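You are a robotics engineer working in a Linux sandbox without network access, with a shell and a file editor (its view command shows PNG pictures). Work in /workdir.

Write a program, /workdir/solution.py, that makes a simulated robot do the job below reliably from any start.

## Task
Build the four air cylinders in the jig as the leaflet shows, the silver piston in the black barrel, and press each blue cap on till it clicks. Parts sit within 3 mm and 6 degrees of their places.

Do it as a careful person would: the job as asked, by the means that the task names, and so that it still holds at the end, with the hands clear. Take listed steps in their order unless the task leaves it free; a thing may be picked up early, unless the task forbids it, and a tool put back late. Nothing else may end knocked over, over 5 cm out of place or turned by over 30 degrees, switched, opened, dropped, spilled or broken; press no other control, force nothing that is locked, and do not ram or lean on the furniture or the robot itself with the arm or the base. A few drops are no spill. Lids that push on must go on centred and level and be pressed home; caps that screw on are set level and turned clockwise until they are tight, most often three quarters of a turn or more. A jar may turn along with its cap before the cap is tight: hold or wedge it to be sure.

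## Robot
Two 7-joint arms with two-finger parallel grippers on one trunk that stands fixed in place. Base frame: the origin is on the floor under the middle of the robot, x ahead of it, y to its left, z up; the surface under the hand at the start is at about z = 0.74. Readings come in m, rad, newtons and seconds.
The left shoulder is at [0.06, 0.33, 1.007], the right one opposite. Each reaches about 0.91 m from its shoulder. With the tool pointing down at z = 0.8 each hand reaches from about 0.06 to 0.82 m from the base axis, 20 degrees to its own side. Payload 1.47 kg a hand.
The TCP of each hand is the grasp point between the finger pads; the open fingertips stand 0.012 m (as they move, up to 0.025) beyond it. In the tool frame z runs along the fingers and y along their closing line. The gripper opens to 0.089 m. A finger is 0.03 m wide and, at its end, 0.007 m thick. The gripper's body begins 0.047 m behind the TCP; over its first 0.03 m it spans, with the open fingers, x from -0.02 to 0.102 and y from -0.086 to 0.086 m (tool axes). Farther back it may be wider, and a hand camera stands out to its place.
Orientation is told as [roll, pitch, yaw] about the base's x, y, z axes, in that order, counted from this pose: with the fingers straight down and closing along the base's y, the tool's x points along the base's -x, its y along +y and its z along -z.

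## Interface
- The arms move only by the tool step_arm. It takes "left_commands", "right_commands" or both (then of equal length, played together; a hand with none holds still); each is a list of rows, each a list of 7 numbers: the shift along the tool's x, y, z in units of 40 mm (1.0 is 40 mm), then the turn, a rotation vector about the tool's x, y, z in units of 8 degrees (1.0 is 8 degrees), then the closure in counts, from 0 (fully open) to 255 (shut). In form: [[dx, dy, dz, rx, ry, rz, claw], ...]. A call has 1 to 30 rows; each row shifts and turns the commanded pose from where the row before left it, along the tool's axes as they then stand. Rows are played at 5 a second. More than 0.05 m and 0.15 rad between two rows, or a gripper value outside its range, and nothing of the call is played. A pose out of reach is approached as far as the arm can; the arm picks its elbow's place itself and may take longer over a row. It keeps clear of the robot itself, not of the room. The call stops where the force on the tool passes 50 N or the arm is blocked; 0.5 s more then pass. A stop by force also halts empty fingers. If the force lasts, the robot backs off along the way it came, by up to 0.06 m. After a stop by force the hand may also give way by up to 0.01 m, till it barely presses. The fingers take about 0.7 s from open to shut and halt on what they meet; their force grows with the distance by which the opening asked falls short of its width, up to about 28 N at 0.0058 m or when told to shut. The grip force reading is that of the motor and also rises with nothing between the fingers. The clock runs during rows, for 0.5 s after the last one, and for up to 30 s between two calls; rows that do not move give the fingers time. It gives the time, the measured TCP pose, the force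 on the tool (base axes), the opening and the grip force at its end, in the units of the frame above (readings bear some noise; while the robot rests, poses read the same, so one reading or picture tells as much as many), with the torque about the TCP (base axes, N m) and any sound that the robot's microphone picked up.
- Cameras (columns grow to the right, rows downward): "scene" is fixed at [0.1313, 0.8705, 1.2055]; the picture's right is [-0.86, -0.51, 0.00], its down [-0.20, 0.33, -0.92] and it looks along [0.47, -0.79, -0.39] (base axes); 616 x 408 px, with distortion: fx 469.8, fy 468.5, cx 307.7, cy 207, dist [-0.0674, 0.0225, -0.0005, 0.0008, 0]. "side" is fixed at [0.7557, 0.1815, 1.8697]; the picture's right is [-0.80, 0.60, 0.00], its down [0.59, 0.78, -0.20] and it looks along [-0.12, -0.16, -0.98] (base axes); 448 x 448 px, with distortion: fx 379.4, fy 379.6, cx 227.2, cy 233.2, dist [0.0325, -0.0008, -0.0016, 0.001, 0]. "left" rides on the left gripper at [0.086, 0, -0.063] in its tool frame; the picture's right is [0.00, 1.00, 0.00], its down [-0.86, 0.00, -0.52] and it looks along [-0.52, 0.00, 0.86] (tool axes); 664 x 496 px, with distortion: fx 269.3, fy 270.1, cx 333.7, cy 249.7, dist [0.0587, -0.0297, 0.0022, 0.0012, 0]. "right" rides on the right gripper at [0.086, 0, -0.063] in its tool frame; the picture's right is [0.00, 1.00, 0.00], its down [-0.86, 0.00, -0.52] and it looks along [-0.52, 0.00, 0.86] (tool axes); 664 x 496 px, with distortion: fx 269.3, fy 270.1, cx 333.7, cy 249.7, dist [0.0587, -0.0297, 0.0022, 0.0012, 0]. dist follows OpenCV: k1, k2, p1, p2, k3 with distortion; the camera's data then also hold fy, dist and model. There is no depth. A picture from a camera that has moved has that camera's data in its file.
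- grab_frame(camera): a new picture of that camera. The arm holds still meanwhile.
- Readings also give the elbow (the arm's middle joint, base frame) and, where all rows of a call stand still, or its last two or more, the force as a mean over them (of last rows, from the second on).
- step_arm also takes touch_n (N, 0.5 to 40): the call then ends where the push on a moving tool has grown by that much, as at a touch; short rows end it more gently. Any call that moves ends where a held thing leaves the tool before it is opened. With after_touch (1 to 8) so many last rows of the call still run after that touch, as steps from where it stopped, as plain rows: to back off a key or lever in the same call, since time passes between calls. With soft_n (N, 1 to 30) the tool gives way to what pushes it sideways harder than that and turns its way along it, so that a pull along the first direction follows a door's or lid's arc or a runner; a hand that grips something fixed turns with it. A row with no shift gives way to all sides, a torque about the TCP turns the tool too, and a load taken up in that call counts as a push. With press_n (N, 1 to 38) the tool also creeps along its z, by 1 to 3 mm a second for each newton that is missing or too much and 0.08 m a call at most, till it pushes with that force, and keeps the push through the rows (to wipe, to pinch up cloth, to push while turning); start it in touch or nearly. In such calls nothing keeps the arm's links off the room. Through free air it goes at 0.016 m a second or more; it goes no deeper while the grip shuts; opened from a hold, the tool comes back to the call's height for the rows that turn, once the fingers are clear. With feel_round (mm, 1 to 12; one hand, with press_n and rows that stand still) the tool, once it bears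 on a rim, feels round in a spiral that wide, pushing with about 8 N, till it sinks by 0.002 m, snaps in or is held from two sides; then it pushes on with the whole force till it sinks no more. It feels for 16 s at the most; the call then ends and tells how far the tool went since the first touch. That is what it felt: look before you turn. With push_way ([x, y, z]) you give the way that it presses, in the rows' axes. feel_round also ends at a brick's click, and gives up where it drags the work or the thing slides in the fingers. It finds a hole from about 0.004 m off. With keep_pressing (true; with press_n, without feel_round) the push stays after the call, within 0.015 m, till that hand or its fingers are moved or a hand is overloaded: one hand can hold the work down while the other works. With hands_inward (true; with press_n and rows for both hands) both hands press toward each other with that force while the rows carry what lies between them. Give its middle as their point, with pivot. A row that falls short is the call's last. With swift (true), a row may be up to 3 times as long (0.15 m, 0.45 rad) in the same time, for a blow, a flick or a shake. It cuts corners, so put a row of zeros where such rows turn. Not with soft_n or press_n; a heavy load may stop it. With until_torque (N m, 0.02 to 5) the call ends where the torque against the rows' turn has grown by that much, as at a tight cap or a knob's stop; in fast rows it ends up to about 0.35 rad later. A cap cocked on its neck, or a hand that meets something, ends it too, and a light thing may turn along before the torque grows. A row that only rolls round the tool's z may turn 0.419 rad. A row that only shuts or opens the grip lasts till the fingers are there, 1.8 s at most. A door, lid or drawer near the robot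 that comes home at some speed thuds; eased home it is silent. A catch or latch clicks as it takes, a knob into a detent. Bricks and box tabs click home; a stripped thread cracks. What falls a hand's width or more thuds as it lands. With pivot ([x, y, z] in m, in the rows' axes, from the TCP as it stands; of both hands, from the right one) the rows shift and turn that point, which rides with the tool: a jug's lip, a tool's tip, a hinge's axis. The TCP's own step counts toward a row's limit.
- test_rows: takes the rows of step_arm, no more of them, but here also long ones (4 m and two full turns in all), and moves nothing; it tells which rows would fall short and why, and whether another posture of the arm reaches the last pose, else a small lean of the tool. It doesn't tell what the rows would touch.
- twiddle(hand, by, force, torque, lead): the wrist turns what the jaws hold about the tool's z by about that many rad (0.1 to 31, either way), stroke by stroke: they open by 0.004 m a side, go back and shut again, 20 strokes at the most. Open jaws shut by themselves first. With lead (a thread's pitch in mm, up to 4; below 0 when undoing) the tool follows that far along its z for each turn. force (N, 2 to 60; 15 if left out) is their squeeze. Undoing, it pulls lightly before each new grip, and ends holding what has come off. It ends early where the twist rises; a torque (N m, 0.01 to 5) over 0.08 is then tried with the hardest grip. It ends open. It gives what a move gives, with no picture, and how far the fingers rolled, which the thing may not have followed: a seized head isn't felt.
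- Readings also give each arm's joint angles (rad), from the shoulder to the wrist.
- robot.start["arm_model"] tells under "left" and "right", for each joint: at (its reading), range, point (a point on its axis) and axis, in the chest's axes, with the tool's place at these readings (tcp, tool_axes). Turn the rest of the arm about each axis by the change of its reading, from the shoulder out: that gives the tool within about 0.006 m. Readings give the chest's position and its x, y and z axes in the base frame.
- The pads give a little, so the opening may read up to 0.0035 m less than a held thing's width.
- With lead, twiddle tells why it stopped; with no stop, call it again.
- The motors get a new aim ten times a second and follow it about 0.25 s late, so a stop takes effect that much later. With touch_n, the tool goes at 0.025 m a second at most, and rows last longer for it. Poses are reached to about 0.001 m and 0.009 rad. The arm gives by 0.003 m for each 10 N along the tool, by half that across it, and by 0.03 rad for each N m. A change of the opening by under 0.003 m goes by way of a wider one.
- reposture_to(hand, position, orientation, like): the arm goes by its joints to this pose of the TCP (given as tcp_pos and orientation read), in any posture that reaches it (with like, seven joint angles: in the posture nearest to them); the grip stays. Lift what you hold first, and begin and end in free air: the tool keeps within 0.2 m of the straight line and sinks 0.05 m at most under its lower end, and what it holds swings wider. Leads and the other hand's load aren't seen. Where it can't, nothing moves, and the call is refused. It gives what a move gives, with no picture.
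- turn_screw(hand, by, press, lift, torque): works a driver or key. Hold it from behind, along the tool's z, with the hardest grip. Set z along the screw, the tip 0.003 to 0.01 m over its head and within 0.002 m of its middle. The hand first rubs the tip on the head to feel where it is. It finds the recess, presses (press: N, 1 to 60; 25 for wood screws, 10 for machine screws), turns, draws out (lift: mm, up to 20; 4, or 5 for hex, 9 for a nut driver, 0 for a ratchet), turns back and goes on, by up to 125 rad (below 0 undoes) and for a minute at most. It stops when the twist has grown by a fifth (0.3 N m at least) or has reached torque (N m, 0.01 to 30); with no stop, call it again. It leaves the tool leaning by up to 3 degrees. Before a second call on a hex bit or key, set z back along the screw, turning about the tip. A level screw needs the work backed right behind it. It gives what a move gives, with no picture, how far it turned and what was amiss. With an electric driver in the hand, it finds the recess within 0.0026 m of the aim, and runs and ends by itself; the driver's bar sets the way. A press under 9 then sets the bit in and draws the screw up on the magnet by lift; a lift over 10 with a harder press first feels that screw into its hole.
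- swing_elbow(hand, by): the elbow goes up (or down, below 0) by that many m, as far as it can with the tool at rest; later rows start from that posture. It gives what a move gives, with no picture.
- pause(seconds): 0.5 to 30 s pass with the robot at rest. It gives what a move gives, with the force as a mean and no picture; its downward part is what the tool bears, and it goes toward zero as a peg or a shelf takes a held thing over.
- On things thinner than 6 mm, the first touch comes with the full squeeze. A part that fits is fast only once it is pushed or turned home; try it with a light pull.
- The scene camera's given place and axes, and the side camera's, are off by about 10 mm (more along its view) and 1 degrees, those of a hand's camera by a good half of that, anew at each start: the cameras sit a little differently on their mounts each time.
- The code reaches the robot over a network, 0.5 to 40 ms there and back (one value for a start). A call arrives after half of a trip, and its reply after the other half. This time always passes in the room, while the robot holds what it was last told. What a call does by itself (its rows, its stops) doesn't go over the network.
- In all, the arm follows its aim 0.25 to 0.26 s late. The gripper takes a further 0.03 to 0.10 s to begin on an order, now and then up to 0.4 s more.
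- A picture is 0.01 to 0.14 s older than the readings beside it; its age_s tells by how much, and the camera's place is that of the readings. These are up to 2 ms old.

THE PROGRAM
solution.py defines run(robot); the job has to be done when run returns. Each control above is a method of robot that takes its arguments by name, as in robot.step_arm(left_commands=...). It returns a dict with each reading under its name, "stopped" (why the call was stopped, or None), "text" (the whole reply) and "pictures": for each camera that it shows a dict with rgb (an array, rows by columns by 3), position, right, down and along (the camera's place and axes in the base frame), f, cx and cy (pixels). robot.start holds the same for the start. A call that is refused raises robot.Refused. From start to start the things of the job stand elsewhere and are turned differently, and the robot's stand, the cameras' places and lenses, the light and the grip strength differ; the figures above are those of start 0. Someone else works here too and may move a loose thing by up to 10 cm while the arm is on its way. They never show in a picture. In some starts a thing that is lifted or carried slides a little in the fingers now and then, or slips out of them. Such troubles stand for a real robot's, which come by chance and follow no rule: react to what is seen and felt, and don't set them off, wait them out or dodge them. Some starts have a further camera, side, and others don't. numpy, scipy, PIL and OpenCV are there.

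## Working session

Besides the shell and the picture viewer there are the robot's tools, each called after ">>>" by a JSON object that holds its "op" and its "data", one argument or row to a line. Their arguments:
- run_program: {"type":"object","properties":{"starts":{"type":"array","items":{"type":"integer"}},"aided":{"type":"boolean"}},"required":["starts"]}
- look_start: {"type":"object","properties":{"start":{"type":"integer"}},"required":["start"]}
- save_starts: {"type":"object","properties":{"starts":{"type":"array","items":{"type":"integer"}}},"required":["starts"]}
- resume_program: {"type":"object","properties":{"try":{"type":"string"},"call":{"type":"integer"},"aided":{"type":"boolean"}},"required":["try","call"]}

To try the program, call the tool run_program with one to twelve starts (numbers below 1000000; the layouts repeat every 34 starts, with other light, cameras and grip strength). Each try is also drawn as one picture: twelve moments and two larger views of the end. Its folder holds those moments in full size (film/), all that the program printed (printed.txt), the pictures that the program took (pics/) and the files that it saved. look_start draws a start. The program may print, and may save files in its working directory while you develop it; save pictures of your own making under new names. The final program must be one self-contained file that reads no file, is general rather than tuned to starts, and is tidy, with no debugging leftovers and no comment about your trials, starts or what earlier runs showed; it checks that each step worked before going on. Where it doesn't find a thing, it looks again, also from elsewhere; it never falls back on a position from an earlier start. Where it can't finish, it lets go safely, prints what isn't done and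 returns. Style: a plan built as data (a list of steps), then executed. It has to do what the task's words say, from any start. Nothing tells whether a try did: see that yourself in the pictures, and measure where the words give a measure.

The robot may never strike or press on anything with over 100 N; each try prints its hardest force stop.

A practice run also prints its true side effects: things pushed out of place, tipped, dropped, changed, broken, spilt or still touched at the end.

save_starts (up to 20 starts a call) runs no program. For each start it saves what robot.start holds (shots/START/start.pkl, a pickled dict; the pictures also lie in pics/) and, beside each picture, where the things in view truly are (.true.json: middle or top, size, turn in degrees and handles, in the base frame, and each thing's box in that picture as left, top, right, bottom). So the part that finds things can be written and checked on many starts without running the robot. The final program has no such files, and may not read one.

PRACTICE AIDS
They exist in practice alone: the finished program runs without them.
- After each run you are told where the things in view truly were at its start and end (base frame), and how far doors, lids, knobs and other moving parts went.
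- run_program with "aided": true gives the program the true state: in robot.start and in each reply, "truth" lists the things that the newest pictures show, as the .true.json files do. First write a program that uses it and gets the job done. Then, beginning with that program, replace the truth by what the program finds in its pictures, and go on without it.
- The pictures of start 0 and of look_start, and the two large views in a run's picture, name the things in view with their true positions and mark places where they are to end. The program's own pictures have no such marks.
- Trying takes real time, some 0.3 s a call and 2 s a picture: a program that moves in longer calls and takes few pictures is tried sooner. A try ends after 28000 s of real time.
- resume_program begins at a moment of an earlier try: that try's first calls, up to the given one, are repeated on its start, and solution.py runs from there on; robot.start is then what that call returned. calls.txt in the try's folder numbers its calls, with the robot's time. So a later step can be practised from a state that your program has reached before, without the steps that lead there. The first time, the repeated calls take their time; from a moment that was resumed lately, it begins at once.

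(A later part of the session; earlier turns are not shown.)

```bash
cd /workdir; cat src/30_parts.py src/40_bench.py
```

```text
# ---------------------------------------------------------------- the parts

@dataclass(frozen=True)
class Shape:
    """A turned part: stacked drums (radius, from, to) and further circles (radius, height) on them."""
    name: str
    drums: tuple
    circles: tuple = ()
    colours: tuple = ()
    usual_score: float = 1.0
    grip_width: float = 0.0
    grip_heights: tuple = ()  # where the fingers can hold it to move it about, the best first
    tip_height: float = 0.0  # where the fingertips end when it is gripped for the jig

    @property
    def radius(self):
        return max(self.drums)[0]

    @property
    def thickness(self):
        """From face to face of the widest drum."""
        _, low, high = max(self.drums)
        return high - low

    @property
    def height(self):
        return self.drums[-1][2]

    def outline(self, base, axis, eye):
        """Points and tangents of the part's edges, and which of them can be seen from the eye."""
        across = unit(np.cross(axis, eye - base))
        axes = np.array([np.cross(across, axis), across, axis])
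        eye = axes @ (eye - base)
        points, tangents = [], []
        for radius, z in [(radius, z) for radius, *ends in self.drums for z in ends] + list(self.circles):
            points.append(ring(int(8 + 1400 * radius)) * radius + UP * z)
            tangents.append(np.cross(UP, points[-1]) / radius)
        for radius, low, high in self.drums:
            heights = np.linspace(low, high, int((high - low) / 0.003) + 2)[1:-1]
            for angle in np.arccos(radius / max(eye[0], radius)) * np.array([-1, 1]):
                points.append(radius * heading(angle) + UP * heights[:, None])
                tangents.append(np.tile(UP, (len(heights), 1)))
        points, tangents = np.vstack(points), np.vstack(tangents)
        return base + points @ axes, tangents @ axes, ~self.hides(points, eye)

    def hides(self, points, eye):
        """Which points the part hides from the eye, all in the part's own frame."""
        sight = eye - points
        hidden = np.zeros(len(points), bool)
        closest = -(points[:, :2] * sight[:, :2]).sum(1) / ((sight[:, :2] ** 2).sum(1) + 1e-12)
        for radius, low, high in self.drums:
            ends = (np.array([[low + 1e-4], [high - 1e-4]]) - points[:, 2]) / (sight[:, 2] + 1e-12)
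            enters, leaves = np.clip(np.sort(ends, axis=0), 0, 1)
            deepest = points + sight * np.clip(closest, enters, leaves)[:, None]
            hidden |= (leaves > enters) & (np.hypot(deepest[:, 0], deepest[:, 1]) < radius - 1e-4)
        return hidden

    def evidence(self, view, base, axis, shifts, blur):
        """How much the view looks like this part after each of the shifts, and what share of it shows."""
        points, tangents, seen = self.outline(base, axis, view.eye)
        used = np.flatnonzero(seen)[::3 if blur > 1.5 else 1]
        agree, shown = view.agreement(points[used], tangents[used], shifts, blur)
        return (agree * shown).mean(1), shown.mean(1)

    def support(self, view, base, axis, blur):
        """How well edges bear out the weaker sides of the outline; chance likenesses are open on some side."""
        points, tangents, seen = self.outline(base, axis, view.eye)
        agree, shown = view.agreement(points[seen], tangents[seen], blur=blur)
        uv, normals = view.trace(points[seen], tangents[seen])
        outward = normals * np.sign(((uv - uv.mean(0)) * normals).sum(1, keepdims=True))
        sides = np.maximum(ring(8)[:, :2] @ outward.T, 0.1) ** 6
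        return np.sort(sides @ (agree * shown) / sides.sum(1))[:4].mean() / self.usual_score

    def resting_axes(self):
        """The ways in which it can rest on flat ground."""
        (foot, _, shoulder), (top, _, height) = self.drums[0], self.drums[-1]
        lying = ring(24) - UP * max(foot - top, 0) / max(height - shoulder, 0.001)
        return np.vstack([UP, unit(lying)] + [-UP] * (top >= foot))


class Coil(Shape):
    """A spring has no clean outline: it is known by the ripple of its wire and by its turns."""

    def evidence(self, view, base, axis, shifts, blur):
        wire = Shape("", ((self.radius - 0.001, 0.001, self.height - 0.001),),
                     tuple((self.radius - 0.001, z) for z in np.linspace(0, self.height, 5)[1:-1]))
        margin = max(0.002, 4.5 * np.linalg.norm(view.eye - base) / view.lens["f"])
        halo = Shape("", ((self.radius + margin, -margin / 2, self.height + margin / 2),))
        around = halo.outline(base, axis, view.eye)[0]
        rim = cv2.convexHull(view.project(around).astype(np.float32))
        around = around[[cv2.pointPolygonTest(rim, uv, True) < 0.5 for uv in view.project(around).tolist()]]
        on, off = (view.project_moved(points, shifts) for points in (wire.outline(base, axis, view.eye)[0], around))
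        shown, clear = view.shows(on), view.shows(off)
        clutter = (sample(view.texture, off) * clear).sum(1) / np.maximum(clear.sum(1), 1)
        ripple = (sample(view.texture, on) * shown).mean(1) - clutter * shown.mean(1)
        if axis[2] > 0.7:
            return ripple + self.top_turn(view, base, axis, shifts), shown.mean(1)
        return 1.3 * ripple + 0.5 * wire.evidence(view, base, axis, shifts, 1.5)[0], shown.mean(1)

    def support(self, view, base, axis, blur):
        return self.evidence(view, base, axis, np.zeros((1, 3)), blur)[0][0] / self.usual_score - 0.25

    def top_turn(self, view, base, axis, shifts):
        """How much brighter the top turn of the wire is than what lies to both sides of it."""
        circle, top = ring(24) @ axes_along(axis).T, base + (self.height - 0.0008) * axis
        uv = [view.project_moved(top + (self.radius - 0.0007 + off) * circle, shifts) for off in (-0.002, 0.0, 0.002)]
        inner, wire, outer = map(view.brightness, uv)
        return (np.clip(wire - (inner + outer) / 2, -0.3, 0.3) * view.shows(uv[1])).mean(1)


BARREL = Shape("barrel", ((0.01985, 0.0, 0.0346),), ((0.0157, 0.0349),), ("red", "silver", "black"),
               usual_score=0.64, grip_width=0.0397, grip_heights=(0.024, 0.031, 0.016, 0.008), tip_height=0.015)
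PISTON = Shape("piston", ((0.01425, 0.0, 0.0056), (0.0048, 0.0056, 0.0465)), (), ("black",),
               usual_score=0.64, grip_width=0.0096, grip_heights=(0.031, 0.041, 0.022), tip_height=0.0335)
SLIM_PISTON = replace(PISTON, drums=((0.0111, 0.0, 0.0056), PISTON.drums[1]), colours=("silver",), usual_score=0.52)
SPRING = Coil("spring", ((0.0082, 0.0, 0.019),), (), ("silver", "black"),
              usual_score=0.62, grip_width=0.0165, grip_heights=(0.011, 0.016, 0.005), tip_height=0.009)
CAP = Shape("cap", ((0.0146, 0.0, 0.0041), (0.0199, 0.0041, 0.0125)), ((0.00535, 0.0125), (0.00535, 0.0)), ("blue",),
            usual_score=0.72, grip_width=0.0398, grip_heights=(0.0083, 0.0115, 0.0052), tip_height=0.005)
SHAPES = (BARREL, PISTON, SLIM_PISTON, SPRING, CAP)
ROD = Shape("rod", ((0.0048, 0.032, 0.0465),), usual_score=0.55)
ANY_AXIS = np.vstack([np.sin(lean) * ring(1 + int(19 * np.sin(lean))) + np.cos(lean) * UP
                      for lean in np.linspace(0, np.pi, 11)])


@dataclass(eq=False)
class Part:
    """A part as it was seen: the middle of its foot, its axis, and how well it matched."""
    shape: Shape
    base: np.ndarray
    axis: np.ndarray
    score: float = 0.0
    colour: str = ""
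    inspected: bool = False
    rgb = np.zeros(3)  # DBG

    def __str__(self):
        return f"{self.colour} {self.shape.name}"

    def at(self, height):
        return self.base + height * self.axis

    @property
    def middle(self):
        return self.at(self.shape.height / 2)

    @property
    def lean(self):
        return np.arccos(np.clip(self.axis[2], -1, 1))

    @property
    def rot(self):
        return axes_along(self.axis)

    def contains(self, points, margin):
        x, y, z = ((points - self.base) @ self.rot).T
        return np.any([(np.hypot(x, y) < radius + margin) & (z > low - margin) & (z < high + margin)
                       for radius, low, high in self.shape.drums], axis=0)

    def turned(self, axis):
        """The part with another axis through the same middle."""
        return replace(self, base=self.middle - axis * self.shape.height / 2, axis=axis)

    def surface(self, grip=0.0):
        """Points on the part; with a grip's width, only on what may be in the way of that grip."""
        points = [np.zeros((0, 3))]
        for radius, low, high in self.shape.drums:
            if 2 * radius > 1.1 * grip and not np.isclose(high - low, grip):
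                heights = np.linspace(low, high + 0.001, int((high - low) / 0.012) + 2)
                points += [radius * ring(int(4 + 1000 * radius)) + UP * z for z in heights]
        return self.base + np.vstack(points) @ self.rot.T


def ranked(parts):
    return sorted(parts, key=lambda part: -part.score)


def best_views(views, point, count=5):
    showing = [view for view in views if view.shows(view.project(point + 0.012 * ring(6))).any()]
    return sorted(showing, key=lambda view: np.linalg.norm(view.eye - point))[:count]


def best_match(views, part, shifts, blur=0):
    """The part, moved by that one of the shifts which suits the views best."""
    total, weight, full = np.zeros(len(shifts)), np.zeros(len(shifts)), 1e-6
    for view in views:
        nearness = 1 / np.linalg.norm(view.eye - part.middle) ** 2
        agree, shown = part.shape.evidence(view, part.base, part.axis, shifts, blur)
        total, weight, full = total + nearness * agree, weight + nearness * shown, max(full, nearness * shown.max())
    scores = total / np.maximum(weight, 0.8 * full)
    return replace(part, base=part.base + shifts[scores.argmax()], score=float(scores.max()) / part.shape.usual_score)


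def best_of(views, parts, shifts, blur):
    """The best match for each of the poses of a part, the best first. A spring's upper end counts as its top."""
    parts = [part for part in parts if len(shifts) and (part.shape is not SPRING or part.axis[2] > -0.2)]
    return ranked(best_match(views, part, shifts, blur) for part in parts)


def refined(views, part):
    """The best match in place and direction that is near a rough one."""
    for step, blur in ((0.14, 1.5), (0.07, 0.8), (0.035, 0)):
        axes = unit(part.axis + lattice(span(2 * step, step), span(2 * step, step), [0]) @ part.rot.T)
        part = best_of(views, map(part.turned, axes), 0.01 * lattice(*[span(2 * step, step)] * 3), blur)[0]
    if part.shape is BARREL:
        return max((part, part.turned(-part.axis)), key=lambda barrel: bore_seen(views, barrel))
    return part


def bore_seen(views, barrel):
    """Above zero where the views show the bore at the barrel's top, below where they show a shut end."""
    (radius, height), total = BARREL.circles[0], 0.0
    top, circle = barrel.at(height), ring(32) @ barrel.rot.T
    for view in views:
        agree, shown = view.agreement(top + radius * circle, np.cross(barrel.axis, circle))
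        total += max(unit(view.eye - top) @ barrel.axis - 0.2, 0) ** 2 * ((agree - 0.23) * shown).mean()
    return total


def certainty(views, part, blur=0):
    """The support for a part in the second best of the views."""
    return sorted([0.0] + [part.shape.support(view, part.base, part.axis, blur) for view in views])[-2]


def glares(view, part):
    """Seen from straight above, a part mirrors the light."""
    return unit(view.eye - part.middle)[2] > 0.95


def colour_of(views, part):
    """Red, blue, black or silver, judged against what lies around."""
    own, around = [], []
    on_part = np.array([part.at(share * part.shape.height) for share in np.linspace(0.4, 0.9, 8)])
    if part.shape in (BARREL, CAP):
        on_part = part.at(0.7 * part.shape.height) + 0.013 * ring(12) @ part.rot.T
    for view in [view for view in views if not glares(view, part)] or views:
        uv, beside = view.project(on_part), view.project(at_height(part.middle, TABLE) + 0.045 * ring(24))
        if view.shows(uv).sum() > 3 and view.shows(beside).any():
            own.append(np.percentile(sample(view.rgb, uv[None])[0, view.shows(uv)], 40, axis=0) + 3)
            around.append(np.median(sample(view.rgb, beside[None])[0, view.shows(beside)]) + 3)
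    if not own:
        return ""
    red, green, blue = np.percentile(np.array(own) / np.array(around)[:, None], 35, axis=0)
    part.rgb = np.array([red, green, blue])  # DBG
    if red > 1.7 * green:
        return "red"
    if blue > 1.4 * red and blue > 0.97 * green and blue > 0.7:
        return "blue"
    return "black" if green < 0.47 else "silver"


def spring_on(view, piston):
    """How plainly a spring's top turn crosses the rod of a piston that stands in its barrel (0 to 1)."""
    toward = unit(at_height(view.eye - piston.base, 0))
    arc = np.array([turn(UP * angle) @ toward for angle in span(1.2, 0.15)])
    middles = piston.base + lattice(span(0.0021, 0.0003), span(0.0021, 0.0003), [0.0243])[:, None]
    inner, wire, outer = (view.brightness(view.project(middles + radius * arc)) for radius in (0.006, 0.0075, 0.009))
    ridge = np.clip(wire - (inner + outer) / 2, -0.3, 0.3).mean(1).max()
    front = piston.at(np.arange(0.01, 0.03, 0.001)[:, None, None]) + ROD.radius * arc[5:-5]
    rod = view.brightness(view.project(front)).mean(1)
    return (ridge + min(np.abs(rod[4:] - rod[:-4]).max(), 0.3)) / 0.55


def drift(before, now, part):
    """By how many pixels a held part has moved between two views."""
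    mask, reach = np.zeros_like(now.clear), 12
    for radius, *ends in part.shape.drums:
        rims = part.base + np.vstack([radius * ring(24) + UP * z for z in ends]) @ part.rot.T
        cv2.fillConvexPoly(mask, cv2.convexHull(now.project(rims).round().astype(np.int32)), 1)
    mask = cv2.dilate(mask, np.ones((3, 3))) & cv2.erode(now.clear, np.ones((3, 3)))
    padded = np.pad(now.edges[0], ((reach, reach), (0, 0), (0, 0)))
    scores = cv2.matchTemplate(padded, before.edges[0] * mask[..., None], cv2.TM_CCORR)
    return abs(int(scores.argmax()) - reach)


def likely_places(views, shape, low, high):
    """Places between two corners where a standing part's most telling circle shows."""
    cell = 0.0015
    xs, ys = np.arange(low[0] - 0.025, high[0] + 0.025, cell), np.arange(low[1] - 0.025, high[1] + 0.025, cell)
    radius, _, z = max(shape.drums)
    grid = lattice(xs, ys, [TABLE + 0.002 + (z / 2 if shape is SPRING else z)]).reshape(len(xs), len(ys), 3)
    total, weight = 0.0, 6.0
    for view in views:
        uv = view.project(grid).astype(np.float32)
        nearness = view.shows(uv) / ((grid - view.eye) ** 2).sum(-1)
        total = total + nearness[..., None] * (sample(view.texture, uv)[..., None] if shape is SPRING
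                                               else edge_field(sample(view.rgb, uv)))
        weight = weight + nearness
    field = (total / weight[..., None]).astype(np.float32)
    dx, dy = np.meshgrid(span(0.024, cell), span(0.024, cell))
    away, angle = np.hypot(dx, dy), 2 * np.arctan2(dy, dx)
    band = np.exp(-0.5 * ((away - radius) / 0.001) ** 2)
    if shape is SPRING:
        core, halo = away < radius, np.abs(away - 2 * radius) < 0.003
        kernels = [core / core.sum() - halo / halo.sum()]
    else:
        kernels = [band * np.cos(angle) / band.sum(), band * np.sin(angle) / band.sum()]
    response = sum(cv2.filter2D(field[..., k], -1, kernel) for k, kernel in enumerate(kernels))
    peaks = (response == cv2.dilate(response, np.ones((9, 9)))) & (response > 0.06)
    return [at_height(place, TABLE) for place in grid[peaks][np.argsort(-response[peaks])]]


# ---------------------------------------------------------------- the bench

TILE = 0.042  # the side of the squares in which a fallen part is searched for


class Bench:
    """All that is known to stand on the table."""

    def __init__(self, jig, views):
        self.jig, self.leaflet = jig, Leaflet(jig, views)
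        self.empty_jig_views = best_views(views, jig.pos, 10)
        trays = [Tray(views, jig.to_base([0.0, 0.36 * side, 0.0])) for side in (-1, 1)]
        self.trays = [tray for tray in trays if tray.score > 0.3]
        self.fixtures = np.vstack([jig.surface(), self.leaflet.surface()] + [tray.rim for tray in self.trays])
        self.loose, self.finds = [], []
        self.built = [[] for _ in POCKET_Y]
        self.doubtful = self.take_stock(views, jig.pos - [0.28, 0.58, 0], jig.pos + [0.36, 0.58, 0], count=20)

    def parts(self):
        return sum(self.built, self.loose)

    def obstacles(self, near, within=0.25, target=None, width=0.0):
        """Points on all things near a place; of a part that is to be gripped, on what the fingers must clear."""
        points = np.vstack([self.fixtures] + [part.surface(width * (part is target)) for part in self.parts()])
        return points[flat_distance(points, near) < within]

    def open_ground(self, shape, place):
        """Not on the leaflet or the jig, whose screw heads pass for springs."""
        x, y, _ = self.jig.from_base(place)
        return not (self.leaflet.covers(place) or self.jig.covers(place)
                    or (shape is SPRING and abs(x) < 0.012 and abs(y) < JIG_BASE[3] + 0.018))

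    def floor(self, place):
        return TABLE + TRAY_FLOOR * any(tray.covers(place) for tray in self.trays)

    def resting(self, shape, place, axis=UP):
        """A part with its middle over the place and its lowest point on the ground."""
        part = Part(shape, place - axis * shape.height / 2, axis)
        lowest = min(z * axis[2] - radius * np.sin(part.lean) for radius, *ends in shape.drums for z in ends)
        return replace(part, base=at_height(part.base, self.floor(place) - lowest))

    def touches_fixture(self, part):
        return flat_distance(self.fixtures, part.middle).min() < part.shape.radius + 0.002

    def is_vacant(self, middles):
        """Which of the points lie outside the jig's base, its barrels and caps, and all loose parts."""
        vacant = ~self.jig.covers(middles) | (middles[..., 2] > TABLE + JIG_FLOOR + 0.005)
        for part in self.parts():
            if part in self.loose or part.shape in (BARREL, CAP):
                vacant &= ~part.contains(middles, 0.005 if part in self.loose else 0.001)
        return vacant

    def has_room(self, part):
        return all(flat_distance(part.middle, other.middle) > part.shape.radius + other.shape.radius - 0.002
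                   for other in self.loose)

    def fit(self, views, part, within):
        """The best fit of a part that is known but for a level shift."""
        views = best_views(views, part.middle)
        rough = best_match(views, part, lattice(span(within, 0.001), span(within, 0.001), [0]), blur=1.5)
        part = best_match(views, rough, lattice(span(0.0015, 0.0003), span(0.0015, 0.0003), [0]))
        part.colour = colour_of(views, part)
        return part

    def rough_on_ground(self, views, shape, place):
        """Rough fits round a place of a part that stands or lies on flat ground."""
        shifts = lattice(span(TILE / 2, 0.003), span(TILE / 2, 0.003), [0])
        parts = [self.resting(shape, place, axis) for axis in shape.resting_axes()]
        return best_of(views, parts, shifts[self.is_vacant(parts[1].middle + shifts)], blur=2)[:3]

    def rough_perched(self, views, shape, place):
        """Rough fits round a place of a part that leans or lies on other things."""
        support = self.obstacles(place, within=TILE)[:, 2]
        if not len(support):
            return []
        heights = np.arange(TABLE + 0.006, min(support.max() + shape.height / 2 + 0.006, CLEAR_HEIGHT), 0.003)
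        middles = at_height(place, 0) + lattice(span(TILE / 2, 0.003), span(TILE / 2, 0.003), heights)
        part = Part(shape, middles.mean(0) - UP * shape.height / 2, UP)
        return best_of(views, map(part.turned, ANY_AXIS), middles[self.is_vacant(middles)] - part.middle, blur=2)[:3]

    def settled(self, views, rough):
        """The exact fit near a rough one; a low cap is upside down, and a low spring lies flat."""
        fit, floor = refined(views, rough), self.floor(rough.middle)
        if fit.shape is CAP and fit.base[2] < floor - 0.0022:
            return replace(self.resting(CAP, fit.middle, -UP), score=fit.score)
        if fit.shape is SPRING and fit.lean > 0.5 and fit.middle[2] < floor + SPRING.radius + 0.001:
            return self.fit(views, self.resting(SPRING, fit.middle, unit(at_height(fit.axis, 0))), 0.002)
        return fit

    def credit(self, views, fit, blur=0):
        """The certainty of a fit; less where a find led to nothing, or a spring may be a digit or built in."""
        doubt = 0.15 * sum(np.linalg.norm(fit.middle - find.middle) < 0.008 for find in self.finds)
        if fit.shape is SPRING and self.jig.covers(fit.middle, 0.025):
            if any(flat_distance(fit.middle, stack[0].base) < BARREL.radius for stack in self.built if len(stack) > 2):
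                return 0.0
            before = best_views(self.empty_jig_views, fit.middle, 3)
            doubt += max(best_match(before, fit, lattice(*[span(0.003, 0.003)] * 3)).score - 0.1, 0.15)
        return certainty(views, fit, blur) - doubt

    def take_stock(self, views, low, high, count, least=0.55):
        """Adds the standing parts that the views show between two corners; gives the doubtful ones."""
        found, doubtful = [], []
        for shape in SHAPES:
            guesses = [self.resting(shape, place) for place in likely_places(views, shape, low, high)
                       if self.open_ground(shape, place)]
            found += [self.fit(views, guess, 0.004) for guess in list(filter(self.has_room, guesses))[:count]]
        for part in sorted(found, key=lambda fit: (fit.shape is SPRING, -fit.score)):
            if part.score > 0.3 and part.colour in part.shape.colours and self.has_room(part):
                surplus = sum(other.shape.name == part.shape.name for other in self.parts()) >= len(POCKET_Y)
                (self.loose if part.score > (0.85 if surplus else least) else doubtful).append(part)
                print("found" if part in self.loose else "doubt", part, part.base.round(4), round(part.score, 2), part.rgb.round(2))  # DBG
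        return doubtful

    def forget_missing(self, views, near):
        """Drops the parts near a place that the views no longer show."""
        for part in [part for part in self.loose if flat_distance(part.middle, near) < 0.15]:
            if len(best_views(views, part.middle)) > 1 and self.fit(views, part, 0.002).score < 0.4:
                print("forgot", part, part.base.round(4))  # DBG
                self.loose.remove(part)

    def inspect(self, views, part):
        """Finds out whether a part that seemed to stand does so, or leans, lies or is upside down."""
        self.loose.remove(part)
        best = upright = self.fit(views, self.resting(part.shape, part.middle), 0.004)
        margin = 0.04 if part.shape is SPRING else 0.1
        rough = self.rough_on_ground(views, part.shape, part.middle)
        rough += self.rough_perched(views, part.shape, part.middle)
        for fit in (self.settled(views, fit) for fit in rough):
            print("  inspect", part, round(upright.score, 2), round(fit.score, 2), fit.middle.round(4), fit.axis.round(2))  # DBG
            if fit.lean > 0.08 and fit.score > max(best.score, upright.score + margin):
                best = fit
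        self.loose.append(replace(best, colour=part.colour, inspected=True))

    def find_fallen(self, views, shape, colour, near):
        """Searches round a place for one part, in any pose."""
        tiles = [place for place in at_height(near, TABLE) + lattice(span(3 * TILE, TILE), span(3 * TILE, TILE), [0])
                 if not self.leaflet.covers(place) and len(best_views(views, place)) > 1]
        colours = (colour,) if colour in ("red", "blue") else ("black", "silver")
        for search in (self.rough_on_ground, self.rough_perched):
            rough = ranked(replace(fit, score=self.credit(views, fit, blur=2)) for place in tiles
                           for fit in search(views, shape, place) if colour_of(views, fit) in colours)
            fits = [fit for fit in (self.settled(views, fit) for fit in rough[:12]) if self.is_vacant(fit.middle)]
            print("  fallen", shape.name, sorted([(round(float(self.credit(views, fit)), 2), round(fit.score, 2), fit.middle.round(3).tolist(), fit.axis.round(2).tolist()) for fit in fits])[:-3:-1])  # DBG
            fits = ranked(fit for fit in fits if self.credit(views, fit) > 0.36)
            if fits:
                self.finds.append(fits[0])
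                self.loose.append(replace(fits[0], colour=colour or "silver", inspected=True))
                return

    def free_spots(self):
        """Places in front of the jig that both hands reach, the roomiest first."""
        spots = self.jig.pos * [1, 0.3, 1] + lattice(np.arange(-0.2, -0.09, 0.02), span(0.12, 0.02), [0])
        room = np.array([flat_distance(self.obstacles(spot), spot).min(initial=0.08) for spot in spots])
        order = np.argsort(0.1 * np.abs(spots[:, 1] - spots[:, 1].mean()) - room)
        return [at_height(spots[k], self.floor(spots[k])) for k in order if room[k] > 0.03]
```

```bash
cd /workdir; cat src/50_arm.py src/60_grasp.py src/65_motion.py
```

```text
# ---------------------------------------------------------------- the arms

class Arm:
    """One arm: keeps track of its commanded pose and turns poses into rows."""

    def __init__(self, robot, name):
        self.robot, self.name = robot, name
        self.side = 1 if name == "left" else -1
        self.shoulder = np.array([0.06, 0.33 * self.side, 1.007])
        self.rest = np.array([0.35, 0.42 * self.side, 0.99])
        self.overreach = 0.17  # how far it may go across the robot's middle
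        self.usual_rot = tool_rot(self.side * np.pi / 2)
        self.mount = Mount()
        self.held, self.held_width = None, 0.0  # the part in the fingers, in the tool's frame
        self.sounds = ""
        self.read(robot.start)
        self.aim_pos, self.aim_rot, self.aim_opening = self.pos, self.rot, self.opening

    def read(self, reply):
        self.pos = np.array(reply[self.name + "_tcp_pos"])
        self.rot = oriented(reply[self.name + "_orientation"])
        self.force = np.array(reply[self.name + "_ft_force"])
        self.opening = reply[self.name + "_width"]
        self.joints = list(reply[self.name + "_joint angles"])
        self.sounds += str(reply.get("heard", ""))
        return reply

    def view_of(self, reply):
        return View(reply["pictures"][self.name], self.mount, self.pos, self.rot, self.opening)

    def look(self):
        reply = self.robot.grab_frame(camera=self.name)
        self.sounds += str(reply.get("heard", ""))
        return self.view_of(reply)

    def load(self):
        """The held part in the base frame."""
        return replace(self.held, base=self.pos + self.rot @ self.held.base, axis=self.rot @ self.held.axis)

    def holds(self):
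        return self.held is not None and abs(self.opening + 0.001 - self.held_width) < 0.0035

    def expect_load(self):
        if not self.holds():
            raise Trouble(f"the {self.held} slipped out")

    def clicked(self):
        return "snap" in self.sounds or "click" in self.sounds

    def clear_height(self, rot):
        """The TCP's height at which the hand and its load pass over all that stands on the table."""
        lowest = hand_corners(0 * UP, rot, MAX_OPENING, 0.02)[:, 2].min()
        if self.held:
            lowest = min(lowest, (self.held.surface() @ rot[2]).min())
        return CLEAR_HEIGHT - lowest

    def slack(self, pos, rot):
        """How much farther the arm could stretch with the tool at this pose."""
        to_wrist = pos - HAND_LENGTH * rot[:, 2] - self.shoulder
        along = to_wrist @ rot[:, 2]
        across = np.linalg.norm(to_wrist - along * rot[:, 2])
        return UPPER_ARM + FOREARM - np.hypot(along, across - WRIST_OFFSET)

    def reaches(self, pos, rot):
        return (self.slack(pos, rot) > 0.012 and self.side * pos[1] > -self.overreach and rot[2, 2] < -0.42
                and abs(self.twist(pos, rot)) < 2.75)

    def bearing(self, pos):
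        return np.arctan2(pos[1] - self.shoulder[1], pos[0] - self.shoulder[0])

    def twist(self, pos, rot):
        """The last joint's angle with the elbow up; it ends where the camera faces the shoulder."""
        return self.side * (orientation(rot)[2] - self.bearing(pos)) % (2 * np.pi) - np.pi

    def yaw(self, pos, twist):
        return self.bearing(pos) + self.side * (twist + np.pi)

    def angles(self, pos, rot):
        """Roll, tilt and yaw of a pose, the yaw counted so that it never crosses the joint's end."""
        return np.r_[orientation(rot)[:2], self.yaw(pos, self.twist(pos, rot))]

    def repose(self, pos, rot, like):
        """Goes by the joints, which is exact; where the robot refuses that, it goes by rows."""
        try:
            reply = self.robot.reposture_to(hand=self.name, position=pos.tolist(),
                                            orientation=orientation(rot).tolist(), like=list(map(float, like)))
        except self.robot.Refused:
            print("repose refused")  # DBG
            return self.move((pos, rot))
        self.read(reply)
        self.aim_pos, self.aim_rot = (self.pos, self.rot) if reply["stopped"] else (pos, rot)
        return reply["stopped"]

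    def elbow_up(self, pos, twist):
        """Goes to a pose with the tool straight down and the elbow on top, away from the wall."""
        across, rise = flat_distance(pos, self.shoulder) - WRIST_OFFSET, pos[2] + HAND_LENGTH - self.shoulder[2]
        far = min(np.hypot(across, rise), UPPER_ARM + FOREARM - 0.001)
        slope = np.arctan2(rise, across) + np.arccos((UPPER_ARM ** 2 + far ** 2 - FOREARM ** 2) / (2 * UPPER_ARM * far))
        bent = np.arccos((far ** 2 - UPPER_ARM ** 2 - FOREARM ** 2) / (2 * UPPER_ARM * FOREARM))
        shoulder, elbow = np.pi / 2 - slope - 0.177, bent + 0.4
        like = [-self.side * self.bearing(pos), shoulder, 0, elbow, 0, np.pi - shoulder - elbow, twist]
        return self.repose(pos, tool_rot(self.yaw(pos, twist)), like)

    def rows(self, poses, speed):
        """Rows that lead straight through the poses, and the pose after each of them."""
        claw = float(np.clip(255 * (1 - self.aim_opening / 0.0892), 0, 255))
        path = [(self.aim_pos, self.aim_rot)]
        for goal in poses:
            start, first = path[-1][0], self.angles(*path[-1])
            shift, spin = goal[0] - start, self.angles(*goal) - first
            count = int(max(np.linalg.norm(shift) * 5 / speed, np.linalg.norm(spin) / 0.135)) + 1
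            for share in np.arange(1, count + 1) / count:
                path.append((start + share * shift, oriented(first + share * spin)))
        rows = [(rot.T @ (to_pos - pos) / 0.04).tolist() + (np.degrees(rotvec(rot.T @ to_rot)) / 8).tolist() + [claw]
                for (pos, rot), (to_pos, to_rot) in zip(path, path[1:])]
        return rows, path[1:]

    def move(self, *poses, speed=0.2, **options):
        """Moves through the poses; gives why the robot stopped early, or None."""
        rows, reached = self.rows(poses, speed)
        for first in range(0, len(rows), 30):
            try:
                reply = self.read(self.robot.step_arm(**{self.name + "_commands": rows[first:first + 30]}, **options))
            except self.robot.Refused as refusal:
                return str(refusal)
            start, stopped = self.aim_pos, reply["stopped"]
            self.aim_pos, self.aim_rot = reached[first:first + 30][-1]
            if stopped and "row's line" in stopped:
                way = unit(self.aim_pos - start)
                self.aim_pos = start + way * ((self.pos - start) @ way)
                return stopped
            if stopped or np.linalg.norm(self.pos - self.aim_pos) > 0.012:
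                self.aim_pos, self.aim_rot = self.pos, self.rot
                return stopped or "the hand fell short"
        return None

    def shift(self, by, **options):
        return self.move((self.aim_pos + by, self.aim_rot), **options)

    def grip(self, opening):
        self.aim_opening = opening
        self.shift(0 * UP)


# ---------------------------------------------------------------- grasps

YAWS = np.arange(24) * np.pi / 12
TILT_RANGE = (-0.5, 1.0)  # how far the hand can tilt when it stands a part on the table


def hand_boxes(opening, width):
    """Low and high corners of boxes round one half of the hand, as it shuts from opening to width."""
    tip, inner, outer = tip_reach(width), width / 2, opening / 2
    return np.array([
        [[-0.015, inner, tip - 0.014], [0.015, outer + 0.009, tip]],
        [[-0.015, inner, tip - 0.036], [0.015, outer + 0.013, tip - 0.014]],
        [[-0.019, inner, tip - 0.05], [0.019, outer + 0.024, tip - 0.036]],
        [[-0.02, inner, -0.047], [0.02, outer + 0.042, tip - 0.05]],
        [[-0.022, 0.0, -0.077], [0.022, 0.086, -0.047]],
        [[0.022, 0.0, -0.11], [0.112, 0.055, -0.047]],
        [[-0.05, 0.0, -0.3], [0.05, 0.07, -0.077]]])


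def hand_corners(pos, rot, opening, width):
    corners = hand_boxes(opening, width)[:, list(np.ndindex(2, 2, 2)), [0, 1, 2]].reshape(-1, 3)
    return pos + np.vstack([corners, corners * [1, -1, 1]]) @ rot.T


def hand_room(points, pos, rot, opening, width):
    """The gap between the hand and the nearest of the points; the body is given extra room."""
    local = ((points - pos) @ rot)[:, None]
    local[..., 1] = np.abs(local[..., 1])
    boxes = hand_boxes(opening, width)
    gaps = box_distance(np.maximum(boxes[:, 0] - local, local - boxes[:, 1]))
    return (gaps - [0, 0, 0.001, 0.003, 0.005, 0.005, 0.01]).min(initial=1.0)


@dataclass
class Grasp:
    """A pose of a hand at a part, how wide the part is there, and how wide the fingers are opened for it."""
    arm: Arm
    pos: np.ndarray
    rot: np.ndarray
    width: float
    opening: float
    cost: float = 0.0

    def resembles(self, other):
        return flat_distance(self.pos, other.pos) < 0.02 and np.linalg.norm(rotvec(self.rot.T @ other.rot)) < 0.3


def rated(bench, grasp, points):
    """The grasp with its cost, or None where the hand has no room or the arm can't get there."""
    arm, pos, rot, width = grasp.arm, grasp.pos, grasp.rot, grasp.width
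    if not (arm.reaches(pos, rot) and arm.reaches(pos + (CLEAR_HEIGHT - TABLE) * UP, rot)):
        return None
    _, rightmost, lowest = bench.jig.from_base(hand_corners(pos, rot, grasp.opening, width)).min(0)
    if lowest < 0.001 or rightmost < WALL_Y + 0.015:
        return None
    room = hand_room(points, pos, rot, grasp.opening, width)
    if room < 0.0005:
        return None
    lean, slack = np.arccos(min(-rot[2, 2], 1)), arm.slack(pos, rot)
    tightness = 0.012 / min(room, 0.012) - 40 * (grasp.opening - width)
    strain = 0.2 * abs(arm.twist(pos, rot) + 1.0) + 30 * max(0.04 - slack, 0) + 30 * lean * max(slack - 0.32, 0)
    return replace(grasp, cost=grasp.cost + 4 * lean + tightness + strain)


def straight_grips(part):
    """Tool poses, with their costs, that hold a standing part by its top, as the jig needs it."""
    pos = part.at(part.shape.tip_height + tip_reach(part.shape.grip_width))
    return [(pos, tool_rot(yaw), 0.0) for yaw in YAWS]


def moving_grips(part, cramped):
    """Tool poses, with their costs, by which a part is moved and stood up; cramped ones hold it by less."""
    shape, grips, bottom = part.shape, [], part.surface()[:, 2].min()
    holds = [(shape.grip_heights[0], 0.01, None)]  # how high on the part, how deep in the pads, at which pad edge
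    if cramped:
        holds = lattice(shape.grip_heights, (0.007, 0.003), (-1, 0, 1))
    for yaw, tilt in lattice(YAWS, span(3.125, 0.125)):
        rot = part.rot @ tool_rot(yaw, tilt)
        lean_left = max(0.0, tilt - TILT_RANGE[1], TILT_RANGE[0] - tilt)
        for height, bite, edge in holds if rot[2, 2] < -0.42 else []:
            bite = min(bite, max((part.at(height)[2] - bottom - 0.002) / 1.41, 0.004))
            edge = np.clip(rot[2, 0] / 0.3, -1, 1) if edge is None else edge
            pos = part.at(height) - rot @ [(bite - 0.015) * edge, 0, tip_reach(shape.grip_width) - bite]
            weakness = 2 - 150 * bite + 0.5 * abs(edge) + 50 * abs(height - shape.grip_heights[0]) if cramped else 0.0
            fingertips = hand_corners(pos, rot, shape.grip_width, shape.grip_width)[:8]
            past_foot = ((part.base - fingertips) @ part.axis).max(initial=0.0)
            toppling = 8 * lean_left + (4 if lean_left > 0.7 else 400 * past_foot)
            grips.append((pos, rot, toppling + 3 * abs(rot[2, 1]) + weakness))
    return grips


def face_grips(part):
    """Tool poses, with their costs, that take a lying part by its flat faces, to get it away from an edge."""
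    (radius, low, high), grips = max(part.shape.drums), []
    for roll, yaw in lattice([-np.pi / 2, np.pi / 2], YAWS):
        rot = part.rot @ oriented([roll, 0.0, yaw])
        for aside, bite in lattice(span(0.015, 0.005), (0.003, 0.007, 0.012)) if rot[2, 2] < -0.42 else []:
            pos = part.at((low + high) / 2) - rot @ [aside, 0, tip_reach(high - low) + radius - bite]
            grips.append((pos, rot, 11 + 100 * abs(aside) - 250 * bite))
    return grips


def grasps_on(bench, arms, part, grips, width):
    """Those of the grips that can be carried out."""
    points = bench.obstacles(part.base, target=part, width=width)
    options = [rated(bench, Grasp(arm, pos, rot, width, width + gap, cost), points)
               for arm in arms for pos, rot, cost in grips for gap in (0.016, 0.009)]
    return list(filter(None, options))


# ---------------------------------------------------------------- getting about and looking

# Poses to look from, in the jig's frame and for the left hand: x, y, z, yaw, tilt.
FAR_LOOKS = ((0.1, 0.44, 0.21, 1.1, 0.1), (0.1, 0.25, 0.21, 1.1, 0.1), (0.1, 0.06, 0.21, 1.3, 0.0))
JIG_LOOKS = ((0.0, 0.07, 0.12, 1.3, -0.25), (0.0, 0.03, 0.105, 0.2, 0.0), (0.0, 0.06, 0.13, 2.6, 0.25))
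NEAR_LOOKS = ((-0.1, 0.06, 0.21, 1.8, 0.0), (-0.1, 0.25, 0.21, 1.8, 0.0), (-0.1, 0.45, 0.21, 1.8, 0.0))


class Workplace:
    """Moves the arms over the bench, one at a time, and finds out what stands where."""

    def __init__(self, robot):
        self.robot = robot
        self.arms = [Arm(robot, "left"), Arm(robot, "right")]
        self.jig = self.bench = None

    def in_the_open(self, arm, pos, rot=TOOL_DOWN):
        """The nearest place within easy reach where the hand can turn without meeting leaflet or wall."""
        pos = np.array([min(pos[0], self.jig.pos[0] + 0.1), max(pos[1], self.jig.pos[1] + WALL_Y + 0.16), pos[2]])
        while arm.slack(pos, rot) < 0.025:
            pos = pos - 0.005 * unit(at_height(pos - arm.shoulder, 0))
        return pos

    def detour(self, start, end):
        """Places by which a load passes beside the jig on its way to or from a pocket."""
        ends, over = self.jig.from_base(np.array([start, end])), self.jig.covers(np.array([start, end]))
        if over.sum() != 1:
            return []
        ends[:, 0] = 0.08 if ends[~over, 0] > 0.04 else -0.09
        ends[:, 1] = np.clip(ends[:, 1], -0.17, 0.17)
        return list(self.jig.to_base(ends))

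    def travel(self, arm, pos, rot):
        """Goes up, over and to the pose; a wide turn is left to the last joint, so that the elbow stays up."""
        if np.allclose(arm.aim_pos, arm.rest):  # a waiting hand sags a little whenever the other is stopped
            arm.repose(arm.rest, arm.aim_rot, arm.joints)
        start, axes = raised(arm.aim_pos, arm.clear_height(arm.aim_rot)), arm.aim_rot
        level, speed = max(map(arm.clear_height, (axes, rot, TOOL_DOWN))), 0.15 if arm.held else 0.24
        leave, arrive = (self.in_the_open(arm, raised(point, level)) for point in (start, pos))
        poses, twist = [(start, axes), (leave, axes)], arm.twist(arrive, rot)
        if abs(twist - arm.twist(leave, axes)) > 1.2 or arm.joints[2] < -0.13:
            leave = self.in_the_open(arm, leave + 0.01 * UP)
            expect_done(arm.move(*poses, (leave, tool_rot(orientation(axes)[2])), speed=speed))
            expect_done(arm.elbow_up(leave, np.clip(twist, -2.9, 2.9)))
            poses = []
        way = self.detour(leave, arrive) if arm.held else []
        poses += [(place, tool_rot(arm.yaw(place, twist))) for place in (self.in_the_open(arm, place) for place in way)]
        expect_done(arm.move(*poses, (arrive, rot), (pos, rot), (pos, rot), speed=speed))

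    def make_way(self, arm=None):
        for other in self.arms:
            if other is not arm and np.linalg.norm(other.pos - other.rest) > 0.02:
                self.travel(other, other.rest, other.usual_rot)

    def hover(self, arm, pos, rot):
        """Stops exactly over the pose, clear of all things, and gives the view from there."""
        pos = raised(pos, arm.clear_height(rot))
        self.make_way(arm)
        self.travel(arm, pos, rot)
        expect_done(arm.repose(pos, rot, arm.joints))
        return arm.look()

    def look_from(self, arm, pos, rot):
        arm.aim_opening = MAX_OPENING
        self.make_way(arm)
        self.travel(arm, self.in_the_open(arm, pos, rot), rot)
        return arm.look()

    def tour(self, arm, looks):
        return [self.look_from(arm, self.jig.to_base([x, y * arm.side, z]), tool_rot(yaw * arm.side, tilt))
                for x, y, z, yaw, tilt in looks]

    def find_jig(self):
        """Finds the jig roughly; if the first pictures don't show it, the hands look again from elsewhere."""
        views = [arm.view_of(self.robot.start) for arm in self.arms]
        for across in (0.3, 0.18, None):
            score, self.jig = max(map(search_jig, views), key=lambda found: found[0])
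            if score > 0.25:
                return
            if across is None:
                raise GiveUp("the jig can't be found")
            for arm in self.arms:
                arm.move((np.array([0.45, across * arm.side, 1.0]), tool_rot(0.6 * arm.side)))
            views = [arm.look() for arm in self.arms]

    def calibration_views(self, arm):
        """Calibrates the hand's camera on the jig; gives the views of the jig."""
        for higher in (0.0, 0.02, 0.04):
            views = self.tour(arm, np.add(JIG_LOOKS, [0, 0, higher, 0, 0]))
            if higher:
                arm.mount.set(np.zeros(6))
                self.jig = max(map(search_jig, views), key=lambda found: found[0])[1]
            share = calibrate(self.jig, views)
            print("calibrated", arm.name, round(share, 2))  # DBG
            if share > 0.7:
                return views
        raise GiveUp(f"the {arm.name} camera can't be calibrated")

    def survey(self):
        """Finds the jig, calibrates both hand cameras on it, and maps the bench."""
        self.find_jig()
        left, right = self.arms
        right.rest[1] = max(right.rest[1], self.jig.pos[1] + WALL_Y + 0.18)
        left.overreach = -right.rest[1] - 0.25
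        for arm in (right, left):
            arm.elbow_up(arm.rest, arm.twist(arm.rest, arm.usual_rot))
        views = []
        for arm in (right, left):
            views += self.tour(arm, FAR_LOOKS) + self.calibration_views(arm) + self.tour(arm, NEAR_LOOKS)
        close = [view for view in views if flat_distance(view.tool_pos, self.jig.pos) < 0.2]
        fit_jig(self.jig, close, (3, 2, 1.5, 1.5), [arm.mount for arm in self.arms])
        print("jig", self.jig.pos.round(4), 1)  # DBG
        self.bench = Bench(self.jig, views)

    def look_around(self, arm, place):
        """Views of a place from several sides."""
        rots = [tool_rot(arm.bearing(place) + arm.side * twist) for twist in (0.6, 2.4, 4.4)]
        place = np.clip(place, self.jig.pos - [0.22, 0.5, 1], self.jig.pos + [0.5, 0.5, 1])
        views = [self.look_from(arm, at_height(place, TABLE + 0.14), rot) for rot in rots]
        print("  looked around", self.robot.n, place.round(3))  # DBG
        return views

    def search_near(self, place):
        """Brings the map up to date round a place; gives the views."""
        bench = self.bench
        arm = min(self.arms, key=lambda arm: -arm.side * place[1] + 0.2 * flat_distance(arm.pos, place))
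        views = self.look_around(arm, place)
        bench.forget_missing(views, place)
        known = list(bench.loose)
        bench.take_stock(views, place - 0.14, place + 0.14, count=6)
        for part in list(bench.loose):
            if part not in known or flat_distance(part.middle, place) < 0.01:
                well_seen = len(best_views(views, part.middle)) > 1
                bench.inspect(views if well_seen else self.look_around(arm, part.middle), part)
        return views
```

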